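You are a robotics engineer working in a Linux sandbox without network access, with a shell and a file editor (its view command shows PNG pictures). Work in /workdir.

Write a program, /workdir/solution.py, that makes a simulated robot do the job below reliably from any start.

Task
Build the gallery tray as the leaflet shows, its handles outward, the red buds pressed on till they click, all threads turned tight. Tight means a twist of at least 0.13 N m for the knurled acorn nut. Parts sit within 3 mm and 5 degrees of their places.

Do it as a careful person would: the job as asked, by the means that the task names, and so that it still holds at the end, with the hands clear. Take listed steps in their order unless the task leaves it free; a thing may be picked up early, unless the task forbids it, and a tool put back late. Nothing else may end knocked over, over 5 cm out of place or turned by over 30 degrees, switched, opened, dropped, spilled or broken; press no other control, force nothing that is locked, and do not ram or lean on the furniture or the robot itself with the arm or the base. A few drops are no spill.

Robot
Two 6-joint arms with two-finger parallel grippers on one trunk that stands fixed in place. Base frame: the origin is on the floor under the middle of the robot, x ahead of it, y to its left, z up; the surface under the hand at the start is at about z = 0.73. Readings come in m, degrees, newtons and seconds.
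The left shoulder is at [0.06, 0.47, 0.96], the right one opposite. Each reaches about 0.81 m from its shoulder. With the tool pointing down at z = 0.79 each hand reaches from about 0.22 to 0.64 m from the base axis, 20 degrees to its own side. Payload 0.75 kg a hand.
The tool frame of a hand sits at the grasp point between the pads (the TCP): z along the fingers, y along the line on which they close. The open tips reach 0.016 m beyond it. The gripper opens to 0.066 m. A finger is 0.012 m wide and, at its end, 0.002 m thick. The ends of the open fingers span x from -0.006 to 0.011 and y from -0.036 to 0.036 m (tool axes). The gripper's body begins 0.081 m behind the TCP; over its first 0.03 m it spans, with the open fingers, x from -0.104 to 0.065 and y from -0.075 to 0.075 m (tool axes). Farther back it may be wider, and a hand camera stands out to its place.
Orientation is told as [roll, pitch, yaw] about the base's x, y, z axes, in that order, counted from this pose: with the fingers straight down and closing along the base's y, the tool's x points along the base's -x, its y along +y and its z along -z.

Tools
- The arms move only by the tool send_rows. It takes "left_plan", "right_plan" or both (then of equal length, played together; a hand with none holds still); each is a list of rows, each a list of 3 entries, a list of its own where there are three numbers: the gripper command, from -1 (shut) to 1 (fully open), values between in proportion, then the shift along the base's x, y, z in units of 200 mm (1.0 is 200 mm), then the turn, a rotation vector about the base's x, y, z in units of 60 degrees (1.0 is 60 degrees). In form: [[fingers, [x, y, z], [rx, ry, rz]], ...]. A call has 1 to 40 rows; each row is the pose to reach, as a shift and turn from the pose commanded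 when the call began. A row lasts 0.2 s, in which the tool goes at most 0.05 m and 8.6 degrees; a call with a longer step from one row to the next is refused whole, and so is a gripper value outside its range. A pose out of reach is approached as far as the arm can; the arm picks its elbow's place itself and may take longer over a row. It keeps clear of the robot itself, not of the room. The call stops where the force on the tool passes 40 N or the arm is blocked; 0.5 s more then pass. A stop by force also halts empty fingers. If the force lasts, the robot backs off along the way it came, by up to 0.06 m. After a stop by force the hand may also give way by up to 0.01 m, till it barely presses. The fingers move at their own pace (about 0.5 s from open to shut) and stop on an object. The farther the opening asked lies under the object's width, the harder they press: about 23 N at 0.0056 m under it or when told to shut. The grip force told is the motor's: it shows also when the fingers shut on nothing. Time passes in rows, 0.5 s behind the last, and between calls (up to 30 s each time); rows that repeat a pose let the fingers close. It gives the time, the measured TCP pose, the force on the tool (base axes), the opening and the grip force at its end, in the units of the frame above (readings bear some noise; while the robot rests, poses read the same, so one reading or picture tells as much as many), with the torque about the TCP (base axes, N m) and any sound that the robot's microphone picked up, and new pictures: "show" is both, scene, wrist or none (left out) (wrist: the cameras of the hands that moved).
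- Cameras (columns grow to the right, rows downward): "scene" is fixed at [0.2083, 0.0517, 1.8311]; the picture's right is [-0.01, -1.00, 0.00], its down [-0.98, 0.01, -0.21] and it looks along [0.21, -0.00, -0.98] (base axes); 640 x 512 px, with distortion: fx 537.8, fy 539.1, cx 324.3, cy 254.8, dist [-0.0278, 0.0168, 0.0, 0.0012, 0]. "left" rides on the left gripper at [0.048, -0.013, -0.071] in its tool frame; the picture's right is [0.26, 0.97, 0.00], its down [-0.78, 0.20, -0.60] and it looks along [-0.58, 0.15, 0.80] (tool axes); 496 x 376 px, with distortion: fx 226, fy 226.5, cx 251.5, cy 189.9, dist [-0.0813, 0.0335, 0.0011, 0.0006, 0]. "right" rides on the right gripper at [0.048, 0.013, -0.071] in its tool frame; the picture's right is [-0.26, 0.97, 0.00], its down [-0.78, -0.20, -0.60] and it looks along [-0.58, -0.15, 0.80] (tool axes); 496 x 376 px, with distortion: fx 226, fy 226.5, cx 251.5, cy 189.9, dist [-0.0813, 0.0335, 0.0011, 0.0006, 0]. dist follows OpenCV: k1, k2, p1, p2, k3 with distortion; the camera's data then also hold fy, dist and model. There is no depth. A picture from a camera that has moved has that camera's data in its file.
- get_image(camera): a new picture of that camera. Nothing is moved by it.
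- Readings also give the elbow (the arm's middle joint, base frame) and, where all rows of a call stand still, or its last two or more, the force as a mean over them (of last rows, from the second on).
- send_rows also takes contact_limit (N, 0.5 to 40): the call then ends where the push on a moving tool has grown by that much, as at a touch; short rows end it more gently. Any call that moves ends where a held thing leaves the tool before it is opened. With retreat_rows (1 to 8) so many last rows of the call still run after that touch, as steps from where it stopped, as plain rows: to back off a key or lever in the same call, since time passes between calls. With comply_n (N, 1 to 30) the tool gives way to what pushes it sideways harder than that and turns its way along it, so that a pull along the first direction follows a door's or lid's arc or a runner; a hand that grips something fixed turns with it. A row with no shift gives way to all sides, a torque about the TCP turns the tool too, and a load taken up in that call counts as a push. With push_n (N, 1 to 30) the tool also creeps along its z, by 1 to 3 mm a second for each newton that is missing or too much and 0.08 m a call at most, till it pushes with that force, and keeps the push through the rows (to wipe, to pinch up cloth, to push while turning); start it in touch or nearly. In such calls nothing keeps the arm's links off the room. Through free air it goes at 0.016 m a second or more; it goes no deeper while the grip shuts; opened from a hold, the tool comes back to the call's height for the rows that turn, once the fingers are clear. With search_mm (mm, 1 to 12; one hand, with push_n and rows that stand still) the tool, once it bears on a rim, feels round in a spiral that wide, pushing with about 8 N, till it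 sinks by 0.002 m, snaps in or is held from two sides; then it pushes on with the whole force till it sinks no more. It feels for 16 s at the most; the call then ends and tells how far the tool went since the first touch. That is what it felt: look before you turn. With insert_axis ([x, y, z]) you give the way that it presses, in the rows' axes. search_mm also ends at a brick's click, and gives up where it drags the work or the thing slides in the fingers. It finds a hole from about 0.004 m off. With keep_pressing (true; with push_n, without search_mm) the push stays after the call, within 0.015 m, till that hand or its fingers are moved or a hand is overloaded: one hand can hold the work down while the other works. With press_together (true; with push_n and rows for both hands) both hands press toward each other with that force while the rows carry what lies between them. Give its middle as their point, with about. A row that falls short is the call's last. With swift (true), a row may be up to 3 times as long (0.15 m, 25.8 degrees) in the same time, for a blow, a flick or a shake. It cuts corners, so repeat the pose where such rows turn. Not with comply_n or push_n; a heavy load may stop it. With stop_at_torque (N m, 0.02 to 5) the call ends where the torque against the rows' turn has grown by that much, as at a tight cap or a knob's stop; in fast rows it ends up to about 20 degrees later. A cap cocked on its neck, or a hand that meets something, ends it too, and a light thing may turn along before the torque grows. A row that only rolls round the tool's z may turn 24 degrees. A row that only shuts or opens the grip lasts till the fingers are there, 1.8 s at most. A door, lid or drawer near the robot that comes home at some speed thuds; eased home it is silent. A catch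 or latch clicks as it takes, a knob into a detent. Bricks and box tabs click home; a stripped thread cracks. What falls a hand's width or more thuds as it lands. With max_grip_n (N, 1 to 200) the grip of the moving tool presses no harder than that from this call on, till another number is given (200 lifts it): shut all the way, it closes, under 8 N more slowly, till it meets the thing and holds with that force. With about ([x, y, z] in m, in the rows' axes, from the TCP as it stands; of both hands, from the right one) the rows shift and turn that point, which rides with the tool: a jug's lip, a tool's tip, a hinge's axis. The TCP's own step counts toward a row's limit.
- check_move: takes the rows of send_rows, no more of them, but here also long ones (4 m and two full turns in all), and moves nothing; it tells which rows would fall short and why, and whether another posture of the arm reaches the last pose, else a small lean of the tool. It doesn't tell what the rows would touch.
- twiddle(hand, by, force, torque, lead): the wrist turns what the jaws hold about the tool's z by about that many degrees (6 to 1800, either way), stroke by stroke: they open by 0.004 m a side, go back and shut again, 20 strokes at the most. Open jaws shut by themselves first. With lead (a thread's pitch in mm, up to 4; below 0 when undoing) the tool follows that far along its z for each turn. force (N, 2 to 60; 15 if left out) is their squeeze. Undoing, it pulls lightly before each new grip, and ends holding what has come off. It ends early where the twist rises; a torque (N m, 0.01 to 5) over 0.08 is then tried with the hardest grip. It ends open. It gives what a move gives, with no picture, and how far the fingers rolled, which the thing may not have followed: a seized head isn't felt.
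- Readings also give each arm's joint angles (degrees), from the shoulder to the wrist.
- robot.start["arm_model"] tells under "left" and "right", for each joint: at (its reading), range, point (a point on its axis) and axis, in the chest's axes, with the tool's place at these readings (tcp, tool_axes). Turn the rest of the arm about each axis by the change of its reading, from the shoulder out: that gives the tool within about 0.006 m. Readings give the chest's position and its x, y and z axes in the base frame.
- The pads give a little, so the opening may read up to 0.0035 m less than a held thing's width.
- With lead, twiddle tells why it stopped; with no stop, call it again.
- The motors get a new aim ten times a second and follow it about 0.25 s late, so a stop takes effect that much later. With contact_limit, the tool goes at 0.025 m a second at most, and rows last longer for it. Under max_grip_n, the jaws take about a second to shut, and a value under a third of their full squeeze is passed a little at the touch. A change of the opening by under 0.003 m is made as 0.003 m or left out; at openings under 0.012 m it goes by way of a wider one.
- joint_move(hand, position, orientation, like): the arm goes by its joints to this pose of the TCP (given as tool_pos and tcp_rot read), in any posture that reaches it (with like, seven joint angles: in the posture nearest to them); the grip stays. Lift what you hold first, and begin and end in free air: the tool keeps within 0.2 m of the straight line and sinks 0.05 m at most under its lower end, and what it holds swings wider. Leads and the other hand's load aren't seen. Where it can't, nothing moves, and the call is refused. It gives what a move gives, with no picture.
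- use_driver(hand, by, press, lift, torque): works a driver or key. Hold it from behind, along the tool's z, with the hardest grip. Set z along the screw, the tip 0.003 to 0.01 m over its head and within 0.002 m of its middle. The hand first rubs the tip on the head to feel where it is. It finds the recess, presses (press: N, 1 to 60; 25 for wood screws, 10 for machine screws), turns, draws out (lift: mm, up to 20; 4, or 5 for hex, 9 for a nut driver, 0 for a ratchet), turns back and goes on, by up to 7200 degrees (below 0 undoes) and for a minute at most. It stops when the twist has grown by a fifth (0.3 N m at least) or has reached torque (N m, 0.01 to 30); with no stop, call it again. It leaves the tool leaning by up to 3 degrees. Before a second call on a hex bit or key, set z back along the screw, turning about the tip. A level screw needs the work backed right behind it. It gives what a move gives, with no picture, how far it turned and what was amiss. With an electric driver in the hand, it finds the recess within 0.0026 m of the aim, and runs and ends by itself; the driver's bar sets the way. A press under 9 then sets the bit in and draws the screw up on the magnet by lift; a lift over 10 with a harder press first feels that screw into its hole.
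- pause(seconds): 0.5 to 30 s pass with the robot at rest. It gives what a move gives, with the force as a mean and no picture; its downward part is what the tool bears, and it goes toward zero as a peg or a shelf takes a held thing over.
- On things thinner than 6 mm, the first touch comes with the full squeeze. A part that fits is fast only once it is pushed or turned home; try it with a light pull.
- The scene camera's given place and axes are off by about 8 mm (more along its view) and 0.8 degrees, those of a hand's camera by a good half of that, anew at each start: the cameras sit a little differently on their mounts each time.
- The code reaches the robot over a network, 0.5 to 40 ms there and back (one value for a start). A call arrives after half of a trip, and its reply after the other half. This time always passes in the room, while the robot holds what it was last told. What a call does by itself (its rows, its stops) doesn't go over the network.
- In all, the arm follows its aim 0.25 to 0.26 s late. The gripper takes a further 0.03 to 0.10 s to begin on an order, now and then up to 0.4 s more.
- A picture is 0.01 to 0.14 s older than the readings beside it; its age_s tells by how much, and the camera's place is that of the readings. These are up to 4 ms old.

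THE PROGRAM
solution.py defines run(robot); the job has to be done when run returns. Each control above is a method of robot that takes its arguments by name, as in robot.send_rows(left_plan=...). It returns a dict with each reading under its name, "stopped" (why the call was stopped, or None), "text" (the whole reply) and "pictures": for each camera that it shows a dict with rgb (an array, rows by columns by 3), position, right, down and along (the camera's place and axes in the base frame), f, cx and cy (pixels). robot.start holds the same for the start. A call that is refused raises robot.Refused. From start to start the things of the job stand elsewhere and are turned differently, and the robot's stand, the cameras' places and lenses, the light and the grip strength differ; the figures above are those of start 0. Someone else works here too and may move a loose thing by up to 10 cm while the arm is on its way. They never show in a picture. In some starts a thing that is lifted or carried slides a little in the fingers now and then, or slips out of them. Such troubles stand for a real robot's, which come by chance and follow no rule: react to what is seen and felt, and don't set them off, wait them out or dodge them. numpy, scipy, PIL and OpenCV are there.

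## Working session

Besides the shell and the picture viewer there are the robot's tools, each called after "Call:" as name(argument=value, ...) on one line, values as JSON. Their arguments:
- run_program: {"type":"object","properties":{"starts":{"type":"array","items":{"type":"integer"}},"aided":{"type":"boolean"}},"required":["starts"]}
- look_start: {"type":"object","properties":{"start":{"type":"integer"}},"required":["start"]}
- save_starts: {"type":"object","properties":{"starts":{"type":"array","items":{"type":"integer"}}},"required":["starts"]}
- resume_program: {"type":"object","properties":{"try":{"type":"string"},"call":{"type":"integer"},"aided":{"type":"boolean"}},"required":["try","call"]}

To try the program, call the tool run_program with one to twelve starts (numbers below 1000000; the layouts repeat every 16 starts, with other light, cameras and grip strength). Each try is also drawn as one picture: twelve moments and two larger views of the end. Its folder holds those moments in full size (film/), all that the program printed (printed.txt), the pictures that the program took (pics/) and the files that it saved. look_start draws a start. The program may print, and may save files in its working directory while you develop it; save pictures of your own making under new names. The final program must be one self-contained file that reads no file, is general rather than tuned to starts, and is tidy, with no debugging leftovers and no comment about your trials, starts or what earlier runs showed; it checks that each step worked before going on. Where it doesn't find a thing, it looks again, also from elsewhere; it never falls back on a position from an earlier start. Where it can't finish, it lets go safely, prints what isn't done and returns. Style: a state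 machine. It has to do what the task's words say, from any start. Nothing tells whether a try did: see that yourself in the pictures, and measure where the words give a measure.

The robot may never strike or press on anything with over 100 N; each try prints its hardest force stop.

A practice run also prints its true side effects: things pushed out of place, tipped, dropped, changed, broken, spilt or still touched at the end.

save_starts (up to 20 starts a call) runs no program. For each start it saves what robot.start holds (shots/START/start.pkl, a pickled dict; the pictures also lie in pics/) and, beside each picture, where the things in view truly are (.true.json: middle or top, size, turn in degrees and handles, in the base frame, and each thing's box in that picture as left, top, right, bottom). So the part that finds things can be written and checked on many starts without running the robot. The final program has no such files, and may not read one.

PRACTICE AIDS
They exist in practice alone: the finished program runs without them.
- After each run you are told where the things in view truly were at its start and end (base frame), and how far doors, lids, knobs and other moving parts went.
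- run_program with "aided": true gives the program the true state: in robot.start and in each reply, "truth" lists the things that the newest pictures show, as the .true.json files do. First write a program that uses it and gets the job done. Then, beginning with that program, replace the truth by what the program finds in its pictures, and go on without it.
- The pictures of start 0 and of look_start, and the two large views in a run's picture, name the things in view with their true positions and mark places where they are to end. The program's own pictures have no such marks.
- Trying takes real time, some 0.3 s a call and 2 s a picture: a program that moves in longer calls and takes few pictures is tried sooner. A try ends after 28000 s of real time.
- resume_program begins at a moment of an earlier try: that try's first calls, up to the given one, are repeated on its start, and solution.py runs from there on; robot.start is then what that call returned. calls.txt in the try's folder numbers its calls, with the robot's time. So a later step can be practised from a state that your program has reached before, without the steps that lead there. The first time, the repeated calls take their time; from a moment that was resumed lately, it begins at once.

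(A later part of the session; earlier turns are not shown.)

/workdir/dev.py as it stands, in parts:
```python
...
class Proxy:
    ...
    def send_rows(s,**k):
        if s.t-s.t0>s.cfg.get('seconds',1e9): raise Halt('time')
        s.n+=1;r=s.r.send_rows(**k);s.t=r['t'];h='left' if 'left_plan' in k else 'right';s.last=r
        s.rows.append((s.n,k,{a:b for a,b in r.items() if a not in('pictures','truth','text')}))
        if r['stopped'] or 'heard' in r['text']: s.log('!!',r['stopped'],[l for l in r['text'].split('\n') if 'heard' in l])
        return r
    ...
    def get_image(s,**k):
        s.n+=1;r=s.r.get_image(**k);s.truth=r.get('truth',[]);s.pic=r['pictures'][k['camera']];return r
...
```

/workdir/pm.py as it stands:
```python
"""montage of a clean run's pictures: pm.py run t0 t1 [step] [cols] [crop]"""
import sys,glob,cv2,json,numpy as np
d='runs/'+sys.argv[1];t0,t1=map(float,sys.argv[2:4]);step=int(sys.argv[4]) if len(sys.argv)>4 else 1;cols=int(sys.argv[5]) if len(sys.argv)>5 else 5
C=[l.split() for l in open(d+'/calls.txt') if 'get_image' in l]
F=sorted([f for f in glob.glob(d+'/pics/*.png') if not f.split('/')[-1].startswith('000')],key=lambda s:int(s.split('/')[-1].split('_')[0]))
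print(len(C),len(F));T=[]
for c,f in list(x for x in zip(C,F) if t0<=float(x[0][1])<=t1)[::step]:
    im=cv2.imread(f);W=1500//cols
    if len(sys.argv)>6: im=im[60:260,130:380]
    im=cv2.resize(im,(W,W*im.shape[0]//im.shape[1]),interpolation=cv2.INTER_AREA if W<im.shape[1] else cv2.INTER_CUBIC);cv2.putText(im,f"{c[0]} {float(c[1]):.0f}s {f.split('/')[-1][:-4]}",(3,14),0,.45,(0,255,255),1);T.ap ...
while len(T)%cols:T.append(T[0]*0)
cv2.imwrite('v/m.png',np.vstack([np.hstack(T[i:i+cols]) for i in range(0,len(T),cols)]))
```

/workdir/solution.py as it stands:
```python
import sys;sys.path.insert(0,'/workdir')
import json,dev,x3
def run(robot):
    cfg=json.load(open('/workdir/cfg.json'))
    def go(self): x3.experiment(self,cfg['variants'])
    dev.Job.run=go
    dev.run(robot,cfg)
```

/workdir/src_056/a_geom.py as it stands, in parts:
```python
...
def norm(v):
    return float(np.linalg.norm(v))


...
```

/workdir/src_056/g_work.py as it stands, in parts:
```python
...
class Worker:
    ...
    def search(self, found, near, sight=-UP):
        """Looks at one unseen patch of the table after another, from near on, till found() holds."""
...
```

View /workdir/runs/056_start182/film.png

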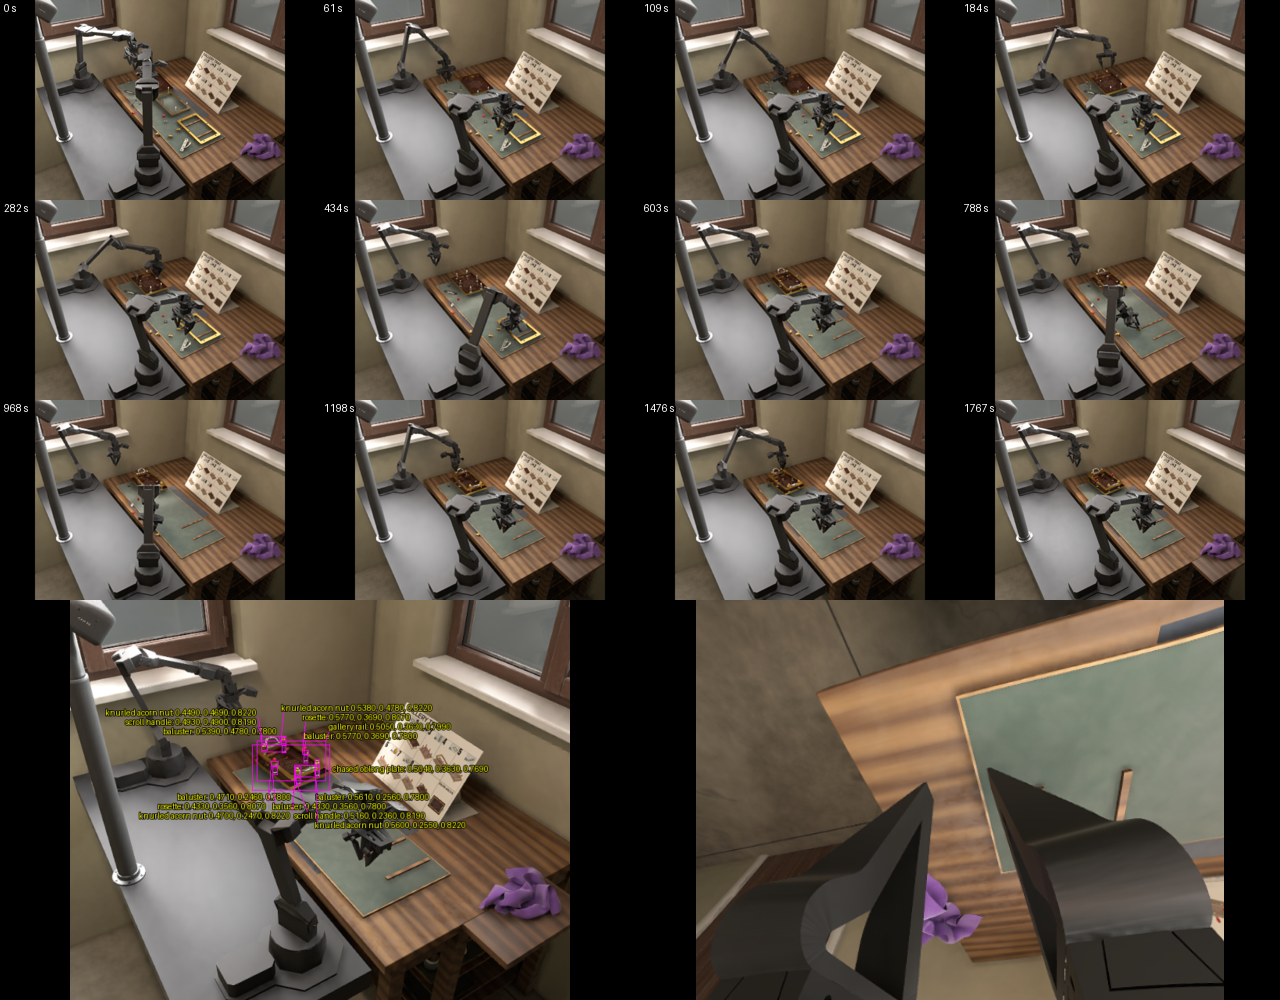

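```bash
cd /workdir; python - <<'EOF'
L=[l.split() for l in open('runs/056_start182/calls.txt')]
prev=0
for l in L:
    t=float(l[1])
    if l[3]=='joint_move' : print(l[0],t,end=' | ')
print()
s=''
for a,b in zip(L,L[1:]):
    if 760<float(b[1])<1620:
        s+= (f"\n[{b[0]} {float(b[1]):.0f}]" if b[3]=='get_image' else ' J' if b[3]=='joint_move' else f" {float(b[1])-float(a[1]):.1f}")
print(s)
EOF
```

```text
1 1.4 | 2 2.9 | 257 368.1 | 438 659.2 | 787 1176.2 | 804 1195.1 | 820 1211.5 | 835 1226.8 | 850 1242.7 | 868 1260.0 | 883 1276.2 | 898 1291.3 | 1099 1609.7 | 
 1.0 0.9 0.9 0.9 0.9 0.9 1.0 1.0 0.9 0.9 0.7 0.7 0.9 1.5
[525 772] 8.9 6.5
[528 788] 1.8 0.9 1.1 0.9 6.1
[534 799] 4.0
[536 803] 1.7 1.3 1.3 0.9 1.5 5.7 4.3
[544 819] 5.2
[546 824] 1.9 0.9 1.1 0.9 0.9 6.0
[553 836] 1.6
[555 838] 1.5 0.9 0.9 1.0 1.5 0.9 0.9 1.5 3.3 0.7 0.9 1.3 3.3
[569 856] 1.5 0.9 0.9 1.3 1.0 0.9 3.2 1.0 1.5 3.3
[580 872] 1.1 0.9 0.9 1.0 1.2 1.0 0.9 3.2 1.0 1.3 3.3
[592 888] 1.1 0.9 1.3 0.9 0.9 3.3 0.9 1.3 3.3
[602 902] 1.2 0.9 1.3 1.0 0.9 3.3 0.9 1.3 3.3
[612 916] 1.3 0.9 1.3 0.9 3.3 0.9 1.3 3.3
[621 929] 1.2 0.9 0.9 1.3 0.9 0.9 1.7 0.9 0.9 0.9 0.9 0.7 0.9 0.9 1.0 0.9 0.9 0.9 0.7 0.9 0.7 0.9 1.5
[645 951] 8.6 3.9
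[648 964] 2.1 1.3 0.9 1.1 0.9 8.7 1.7
[656 980] 4.1
[658 985] 5.9
[660 990] 1.8 1.5 0.9 1.5
[665 996] 7.9 5.7
[668 1010] 2.3 0.9 0.9 1.0 0.9 0.9 7.6
[676 1024] 1.8 1.3 0.9 1.5 6.3
[682 1036] 1.7 1.5 0.9 0.9 1.1 0.9 8.4 1.9
[691 1053] 1.5
[693 1055] 1.5 0.9 1.5 0.9 1.5 3.3 0.7 0.9 1.3 3.3
[704 1071] 1.3 0.9 1.3 0.9 0.9 3.3 0.9 1.3 3.5
[714 1085] 1.3 0.9 1.3 0.9 0.9 3.3 0.9 1.3 3.4
[724 1099] 1.2 0.9 0.9 0.9 1.3 0.9 3.3 0.9 1.3 3.5
[735 1114] 1.2 0.9 1.3 0.9 3.3 0.9 1.4 3.3
[744 1128] 1.2 0.9 0.9 1.3 0.9 3.3 0.9 1.3 3.3
[754 1142] 1.3 1.0 1.2 1.0 0.9 1.7 0.9 0.9 0.9 0.9 0.9 0.9 0.9 1.0 0.9 0.7 0.8 0.8 0.9 1.3 2.7
[776 1164] 1.1 0.9 0.9 1.3 0.9 0.9 1.0 1.7 0.9 1.9 J 2.3
[789 1178] 1.3 2.5 0.7
[793 1183] 1.3 1.0 1.3 0.9 0.9 0.7 0.9 1.5 1.0 1.8 J 0.9 1.7 0.7
[808 1198] 1.4 0.9 1.3 0.9 0.9 0.9 0.7 0.9 1.7 0.9 1.9 J 0.7 1.7 0.7
[824 1215] 1.3 0.9 1.3 0.9 1.1 0.7 0.9 1.6 0.9 1.9 J 1.0 1.7 0.7
[839 1230] 1.3 1.0 0.9 1.3 0.9 0.9 1.0 1.6 0.9 1.9 J 0.8 1.6 0.7
[854 1246] 1.3 0.9 0.9 1.3 0.9 0.9 0.9 0.7 0.8 0.9 1.2 0.9 1.9 J 0.9 1.7 0.7
[872 1263] 1.5 0.9 0.9 1.3 0.9 0.9 0.9 1.6 1.3 2.0 J 0.9 1.5 0.7
[887 1279] 1.3 0.9 1.3 0.9 0.9 0.7 0.9 1.6 0.9 1.9 J 0.9 1.7 0.7
[902 1295] 1.6 0.9 1.3 0.9 0.9 0.9 0.7 0.7 0.9 1.2 1.5
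[914 1306] 6.7 3.7
[917 1316] 2.5 1.3 0.9 1.1 0.9 0.9 6.7
[925 1331] 4.8
[927 1336] 2.1 1.3 1.5 0.9 1.5
[933 1343] 7.6 6.5
[936 1357] 2.1 1.3 0.9 1.1 0.9 7.1
[943 1370] 1.3 1.3 1.3 0.9 1.5 5.3
[950 1382] 6.5
[952 1388] 1.9 1.6 0.9 1.1 0.9 6.7
[959 1402] 1.9
[961 1404] 1.5 1.3 0.9 1.5 3.3 0.7 1.2 1.3 3.3
[971 1418] 1.3 0.9 1.3 0.9 0.9 3.3 1.2 1.3 3.3
[981 1433] 1.1 0.9 1.3 0.9 0.9 3.3 0.9 1.3 3.3
[991 1447] 1.2 0.9 0.9 1.3 0.9 0.9 3.3 0.9 1.3 3.3
[1002 1462] 1.1 1.5 0.9 3.3 0.9 1.4 3.4
[1010 1474] 1.3 1.8 0.9 3.3 0.9 1.3 3.3
[1018 1487] 1.5 0.9 1.3 0.9 1.7 0.9 0.9 0.9 0.9 0.9 0.9 0.9 0.9 0.9 0.9 0.9 0.9 0.9 1.1 1.0 0.7 0.9 0.9 1.4 3.3
[1044 1514] 1.1 1.5 0.9 0.9 0.9 0.7 0.8 0.7 0.9 1.5
[1055 1524] 9.3
[1057 1534] 1.4 1.3 1.0 1.3 0.9 7.0
[1064 1546] 5.1
[1066 1552] 1.6 1.3 0.7 1.5 4.5
[1072 1561] 1.2 1.3 0.9 1.1 0.9 0.9 3.9
[1080 1571] 1.7
[1082 1573] 1.6 0.9 0.9 0.9 1.5 1.0 0.9 0.7 0.9 1.3
[1093 1584] 11.6
[1095 1595] 5.8
[1097 1601] 8.0 J
[1100 1610] 3.2 1.3 1.1 0.9 1.5
```

```bash
cd /workdir; rm -f v/m.png; python pm.py 056_start182 1125 1310 1 5
```

```text
208 208
```

View /workdir/v/m.png

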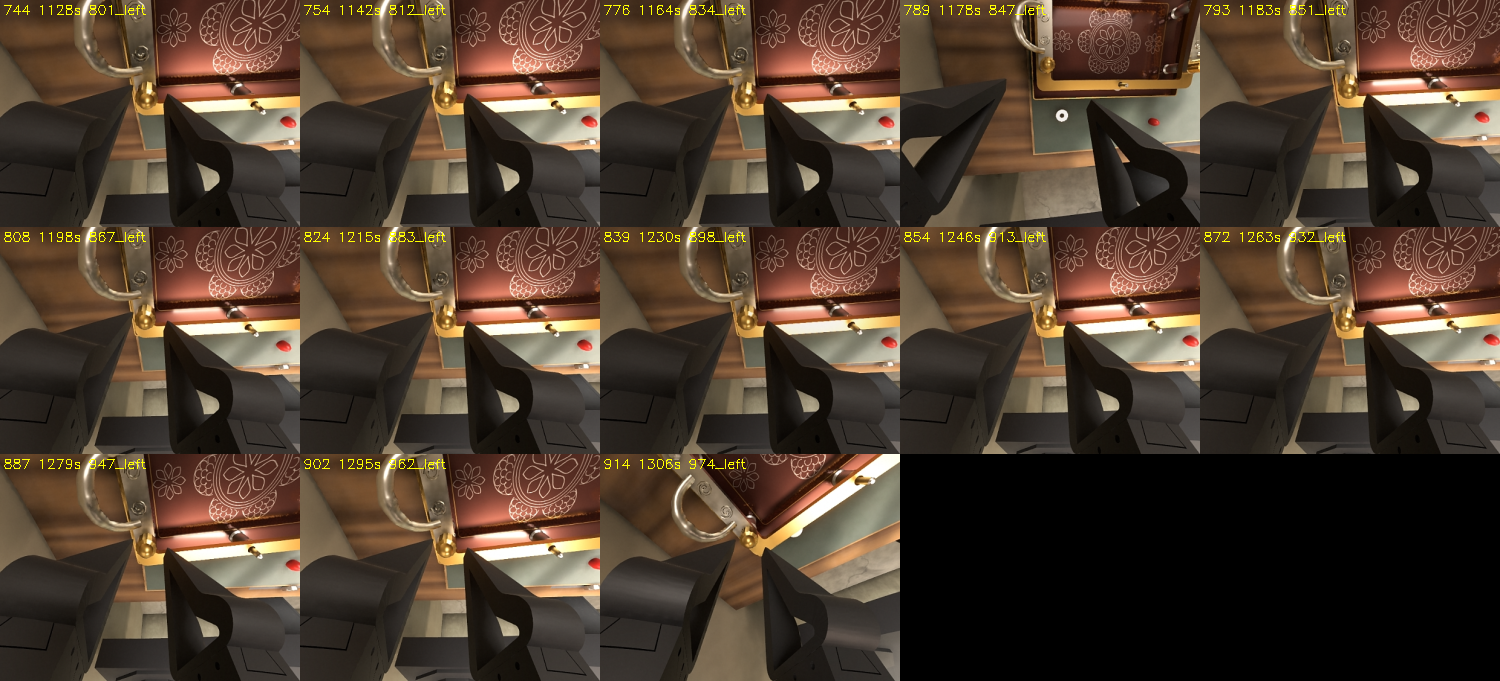

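```bash
cd /workdir; grep -h -A0 "roll" runs/042_start70/trace.txt | cut -c1-120 | sed -n 12,40p; cat > meas.py <<'EOF'
import numpy as np
from scipy.spatial.transform import Rotation
DOWN=np.diag([-1.,1.,-1.])
def run(robot):
    def show(tag,r):
        R=Rotation.from_euler('xyz',r['left_tcp_rot'],degrees=True).as_matrix()@DOWN
        p=np.array(r['left_tool_pos'])
        g=robot.get_image(camera='left')
        nuts=[t for t in g.get('truth',[]) if 'nut' in t['name']]
        nuts.sort(key=lambda t:np.linalg.norm(np.array(t['centre'])-p))
        n=nuts[0] if nuts else {}
        print(tag,'twist %.3f'%-(np.array(r['left_wrist_torque'])@R[:,2]),'op %.1f'%(r['left_opening']*1e3),'F',r['left_finger_force'],'q6',r['left_joint angles'][-1],{k:v for k,v in n.items() if k in('centre','turn','turned','yaw','turn_deg')} or n,r['stopped'])
        return R
    R=show('start',robot.start)
    for i in range(10):
        r=robot.send_rows(left_plan=[[-1,[0,0,0],(R[:,2]*4/60).tolist()]])
        R=show(f'+{4*i+4}',r)
        if r['stopped']: break
EOF
cp meas.py solution.py
```

```text
--
 488  716.3   roll 328 q6 -163 twist 0.067 op 17.2 [482.1 455.1 830.2]
--
 491  722.3   roll -328 q6 164 twist -0.035 op 26.0 [483.1 455.4 844.6]
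--
 501  733.4   roll 328 q6 -163 twist 0.105 op 16.9 [479.8 454.6 831.7]
--
 504  738.9   roll -328 q6 163 twist 0.008 op 26.0 [483.2 456.7 845.7]
--
 512  748.2   roll 328 q6 -163 twist 0.026 op 17.4 [482.7 455.7 831.6]
--
 515  753.7   roll -328 q6 163 twist -0.029 op 26.3 [483.7 453.6 845.3]
--
 521  760.2   roll 136 q6 29 twist 0.042 op 17.4 [481.9 456.6 832.4]
 522  761.1   roll 12 q6 17 twist 0.039 op 17.4 [482.  456.3 832.3]
 523  762.0   roll 12 q6 5 twist 0.121 op 17.4 [482.1 456.1 832.3]
 524  762.9   roll 12 q6 -7 twist 0.047 op 17.4 [482.2 455.7 832.2]
 525  763.8   roll 12 q6 -19 twist 0.044 op 17.4 [482.1 455.4 832.2]
 526  764.7   roll 12 q6 -31 twist 0.114 op 17.4 [482.2 455.1 832.3]
 527  765.6   roll 12 q6 -43 twist 0.085 op 17.4 [482.  454.8 832.3]
 528  766.5   roll 12 q6 -55 twist 0.168 op 17.4 [481.7 454.6 832.3]
 529  767.2   roll 5 q6 -60 twist 0.179 op 17.4 [481.6 454.4 832. ]
 530  768.0   roll 5 q6 -64 twist 0.212 op 17.4 [481.5 454.3 832. ]
 531  768.6   roll 5 q6 -70 twist 0.166 op 17.4 [481.4 454.2 832. ]
 532  769.4   roll 5 q6 -75 twist 0.187 op 17.4 [481.2 454.2 831.9]
 533  770.0   roll 5 q6 -80 twist 0.193 op 17.4 [481.1 454.2 831.9]
--
 536  775.5   roll -244 q6 162 twist -0.113 op 25.5 [482.6 457.3 845.2]
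--
```

Call:
resume_program(try="056_start182", call=910, aided=true)

```text
start 182: the program ran to its end; ended at 1306 s after 9 calls; force stops 0; side effects: none; picture: runs/057_start182/film.png
truly, at the start (base frame, m): cast foot frame middle [0.54, 0.045, 0.779], turned -90.0 degrees; chased oblong plate middle [0.585, 0.34, 0.747], turned -96.0 degrees; baluster middle [0.431, 0.169, 0.755], turned -75.0 degrees; baluster middle [0.325, 0.02, 0.755], turned 102.0 degrees; baluster middle [0.418, 0.48, 0.755], turned -27.0 degrees; baluster middle [0.346, 0.155, 0.755], turned 82.0 degrees; baluster middle [0.344, 0.207, 0.755], turned -179.0 degrees; baluster middle [0.451, 0.334, 0.755], turned -46.0 degrees; gallery rail middle [0.54, -0.252, 0.751], turned -90.0 degrees; scroll handle middle [0.389, -0.335, 0.756], turned -54.0 degrees; scroll handle middle [0.351, 0.328, 0.756], turned -145.0 degrees; rosette middle [0.403, -0.09, 0.744], turned -90.0 degrees; rosette middle [0.305, 0.19, 0.741], turned 36.0 degrees; knurled acorn nut middle [0.273, -0.121, 0.739], turned 109.0 degrees; knurled acorn nut middle [0.425, -0.2, 0.749], turned 140.0 degrees; knurled acorn nut middle [0.295, -0.157, 0.739], turned -178.0 degrees
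truly, at the end (base frame, m): cast foot frame middle [0.502, 0.367, 0.779], turned -83.0 degrees; chased oblong plate middle [0.501, 0.368, 0.769], turned -83.0 degrees; baluster middle [0.444, 0.473, 0.78], turned -74.0 degrees; baluster middle [0.56, 0.261, 0.78], turned 169.0 degrees; baluster middle [0.471, 0.25, 0.78], turned -78.0 degrees; baluster middle [0.574, 0.375, 0.78], turned 102.0 degrees; baluster middle [0.534, 0.483, 0.78], turned -148.0 degrees; baluster middle [0.43, 0.359, 0.78], turned -18.0 degrees; gallery rail middle [0.502, 0.368, 0.799], turned -83.0 degrees; scroll handle middle [0.488, 0.494, 0.819], turned 96.0 degrees; scroll handle middle [0.516, 0.24, 0.819], turned -83.0 degrees; rosette middle [0.394, 0.425, 0.744], turned -85.0 degrees; knurled acorn nut middle [0.444, 0.473, 0.822], turned 105.0 degrees; knurled acorn nut middle [0.47, 0.25, 0.822], turned -65.0 degrees; knurled acorn nut middle [0.295, -0.159, 0.739], turned -125.0 degrees; knurled acorn nut middle [0.559, 0.261, 0.822], turned -153.0 degrees
start twist 0.025 op 16.5 F 25.3 q6 142.2 {'centre': [0.448, 0.47, 0.822], 'yaw': 104.0} None
+4 twist 0.051 op 15.9 F 25.1 q6 138.1 {'centre': [0.448, 0.47, 0.822], 'yaw': 104.0} None
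+8 twist 0.113 op 15.6 F 24.8 q6 134.2 {'centre': [0.448, 0.47, 0.822], 'yaw': 104.0} None
+12 twist 0.169 op 15.6 F 25.0 q6 130.1 {'centre': [0.448, 0.47, 0.822], 'yaw': 104.0} None
+16 twist 0.004 op 0.0 F 19.8 q6 125.6 {'centre': [0.444, 0.473, 0.822], 'yaw': 105.0} stopped in row 1 (left hand): the held thing left the tool; the commanded pose is now the measured one
```

```bash
cd /workdir; cp sol_056.py solution.py
```

```text
(no output)
```

```bash
cd /workdir; cmp solution.py sol_056.py && cmp solution.py runs/056_start199/solution.py && echo "solution.py is the tested version"
python - <<'EOF'
import glob,re
# per try: for each nut, number of strokes that were turned by small steps (3 or more = fallback may have been used)
for d in sorted(glob.glob('runs/056_start*')):
    L=[l.split() for l in open(d+'/calls.txt')]
    segs=[[]]
    for a,b in zip(L,L[1:]):
        if b[3]=='get_image': segs.append([])
        else: segs[-1].append('J' if b[3]=='joint_move' else round(float(b[1])-float(a[1]),1))
    out=[];cur=None
    for s in segs:
        f=[x for x in s if x!='J']
        whole=sum(3.1<x<3.8 for x in f)>=2 and max(f)<4
        if whole:
            if cur is None or cur['step']: cur={'whole':0,'step':0,'stops':0};out.append(cur)
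            cur['whole']+=1
        elif cur and cur['whole']>=3 and not cur.get('end'):
            if 'J' in s and len(f)>=9 and max(f)<4: cur['stops']+=1
            elif len(f)>=8 and max(f)<4:
                cur['step']+=1
                if f[-1]<1.9: cur['end']=True
    print(d[-3:],[(c['whole'],c['step'],c['stops']) for c in out])
EOF
python - <<'EOF'
import glob,re,numpy as np
# traced tries: free-running twist readings, and the peak with which each nut was left
free=[];res=[]
for f in sorted(glob.glob('/workdir/runs/04[02]_start*/trace.txt')):
    strokes=[]
    for l in open(f):
        m=re.search(r'roll (-?\d+) q6 \S+ twist (\S+) op (\S+)',l)
        if m:
            a,t=int(m[1]),float(m[2])
            if a>300: free.append(t)
            if a<0: strokes.append([])
            elif a<=12 and strokes: strokes[-1].append(t)
        elif '=====' in l and strokes:
            s=[x for x in strokes if x and max(x)>.18]
            if s: res.append((len(s),max(max(x) for x in s)))
            strokes=[]
r=np.array(res);print('free',len(free),np.mean(free).round(3),np.std(free).round(3))
print('nuts',len(r),'peak percentiles',np.percentile(r[:,1],[0,5,25,50,75,100]).round(3),'peak<.225:',(r[:,1]<.225).sum(),'peak<.205:',(r[:,1]<.205).sum())
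for n in (1,2,3): print(n,(r[:,0]==n).sum(),np.sort(r[r[:,0]==n,1])[:12])
EOF
grep -nE "open\(|pickle|truth|/workdir|start[0-9 ]+[0-9]|TODO|debug" solution.py | cut -c1-120 | head; grep -n "print(" solution.py | cut -c1-140
```

```text
solution.py is the tested version
182 [(6, 1, 0), (6, 1, 0), (6, 2, 8), (6, 2, 0)]
184 [(6, 1, 0), (6, 1, 0), (5, 2, 0), (5, 1, 1)]
185 [(6, 2, 0), (6, 1, 0), (6, 1, 0), (5, 1, 0)]
186 [(6, 1, 0), (6, 1, 0), (6, 1, 0), (6, 1, 0)]
187 [(7, 1, 0), (6, 1, 0), (12, 1, 1), (1, 0, 0)]
188 [(6, 1, 0), (6, 1, 0), (5, 2, 0), (6, 1, 0)]
189 [(5, 2, 0), (6, 1, 0), (5, 2, 0), (6, 1, 0)]
190 [(6, 1, 0), (6, 2, 0), (6, 2, 0), (6, 1, 0)]
191 [(6, 2, 0), (6, 1, 0), (6, 2, 0), (6, 1, 0)]
192 [(6, 1, 0), (6, 2, 0), (6, 1, 0), (6, 2, 0)]
193 [(6, 1, 0), (6, 1, 0), (6, 2, 0), (7, 1, 0)]
199 [(6, 2, 0), (6, 1, 0), (6, 2, 0), (6, 1, 0)]
free 476 0.078 0.029
nuts 79 peak percentiles [0.229 0.241 0.256 0.28  0.299 0.357] peak<.225: 0 peak<.205: 0
1 69 [0.229 0.232 0.235 0.24  0.241 0.241 0.242 0.244 0.247 0.25  0.25  0.251]
2 10 [0.246 0.247 0.254 0.261 0.272 0.272 0.284 0.292 0.311 0.33 ]
3 0 []
1424:def footprint(kind, step=.02):
1689:                    plan, width = origins[:, None] + footprint(thing.kind) @ R.T, 0
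1786:        rail_gap = gap_map([t.cloud() for t in self.world.loose('rail')])(p + footprint('plate') @ R.T).min()
1806:        gap = gap_map([t.cloud() for t in self.world.loose('plate', 'rail')])(spots[:, None] + footprint('plate') @ R.T)
1827:        R, spots, plan = self.mat_axes(), self.mat_grid(*(BOARD - [.115, .075]), .015), footprint('rail')
2050:        sweep = np.concatenate([p + footprint('plate') @ R.T + z * UP for z in (.08, .12, .16, .2)])
2482:            print(f'Giving up: {reason}.')
2496:            print(f'Setback in step "{self.state}": {setback}.')
2524:                print(f'Setback while freeing the hands: {setback}.')
2533:                print(f'The {hand.side} hand could not be parked: {setback}.')
2535:        print('Not done: ' + ', '.join(f'{count} x {kind}' for kind, count in missing.items()) if missing else
```

```bash
cd /workdir; python - <<'EOF'
L=[l.split() for l in open('runs/056_start187/calls.txt')]
s=''
for a,b in zip(L,L[1:]):
    if 880<float(b[1])<1330:
        s+= (f"\n[{b[0]} {float(b[1]):.0f}]" if b[3]=='get_image' else ' J' if b[3]=='joint_move' else f" {float(b[1])-float(a[1]):.1f}")
print('\n'.join(x for x in s.split('\n') if len(x.split())>8))
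EOF
cmp solution.py sol_056.py && echo same
```

```text
[592 890] 1.4 1.0 1.3 0.9 3.3 1.0 1.3 3.4
[601 904] 1.2 1.6 0.9 0.9 3.3 1.0 1.3 3.3
[610 918] 1.3 1.7 0.9 1.0 1.7 0.9 1.1 0.9 0.9 1.0 0.9 0.9 0.7 0.7 1.0 0.9 0.7 0.8 0.7 1.2 1.5
[636 950] 2.1 0.9 1.1 1.0 2.2 1.3 0.9 1.2 J 6.3
[664 1006] 1.8 J 0.9 1.0 1.1 0.9 6.0
[674 1020] 1.3 1.4 0.9 0.9 1.0 0.9 0.9 1.0 1.5 3.3 0.7 1.0 1.3 3.3
[689 1040] 1.1 0.9 1.6 0.9 3.5 1.0 1.3 3.3
[698 1054] 1.5 J 0.9 1.0 0.9 0.9 1.2 0.9 0.9 3.5 1.2 1.5 3.3
[712 1072] 1.4 0.9 1.0 0.9 0.9 0.9 1.0 1.3 0.9 1.0 3.3 0.9 1.4 3.3
[727 1091] 1.4 0.9 0.9 1.4 0.9 0.9 3.3 1.0 1.5 3.3
[738 1107] 1.4 0.9 0.9 1.0 1.5 0.9 1.0 3.3 1.2 1.3 3.4
[750 1123] 1.3 J 1.0 0.9 1.3 0.9 1.0 1.7 0.9 1.0 0.9 0.9 0.9 1.0 0.9 0.9 0.9 1.0 0.7 0.7 0.9 1.0 1.5
[777 1156] 1.6 1.4 0.9 0.9 1.2 0.9 0.9 6.5
[786 1170] 2.2 1.4 1.5 0.9 1.5 5.3 4.4
[796 1192] 1.8 1.5 0.9 1.2 0.9 0.9 7.0
[806 1208] 1.6 0.9 1.4 0.9 1.5 3.4 0.7 0.7 1.6 3.3
[817 1224] 1.1 0.9 1.4 0.9 3.3 1.0 1.3 3.3
[826 1237] 1.2 0.9 0.9 1.4 0.9 3.3 0.9 1.4 3.4
[836 1251] 1.1 0.9 1.4 0.9 0.9 3.5 0.9 1.3 3.3
[846 1265] 1.1 1.6 0.9 0.9 3.4 1.2 1.5 3.4
[855 1279] 1.1 1.0 1.5 0.9 3.3 1.0 1.3 3.3
[864 1293] 1.2 0.9 0.9 1.4 0.9 1.8 0.9 1.2 0.9 1.0 1.0 1.1 0.9 0.9 0.9 1.0 0.9 0.7 0.8 0.8 1.2 1.5
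same
```

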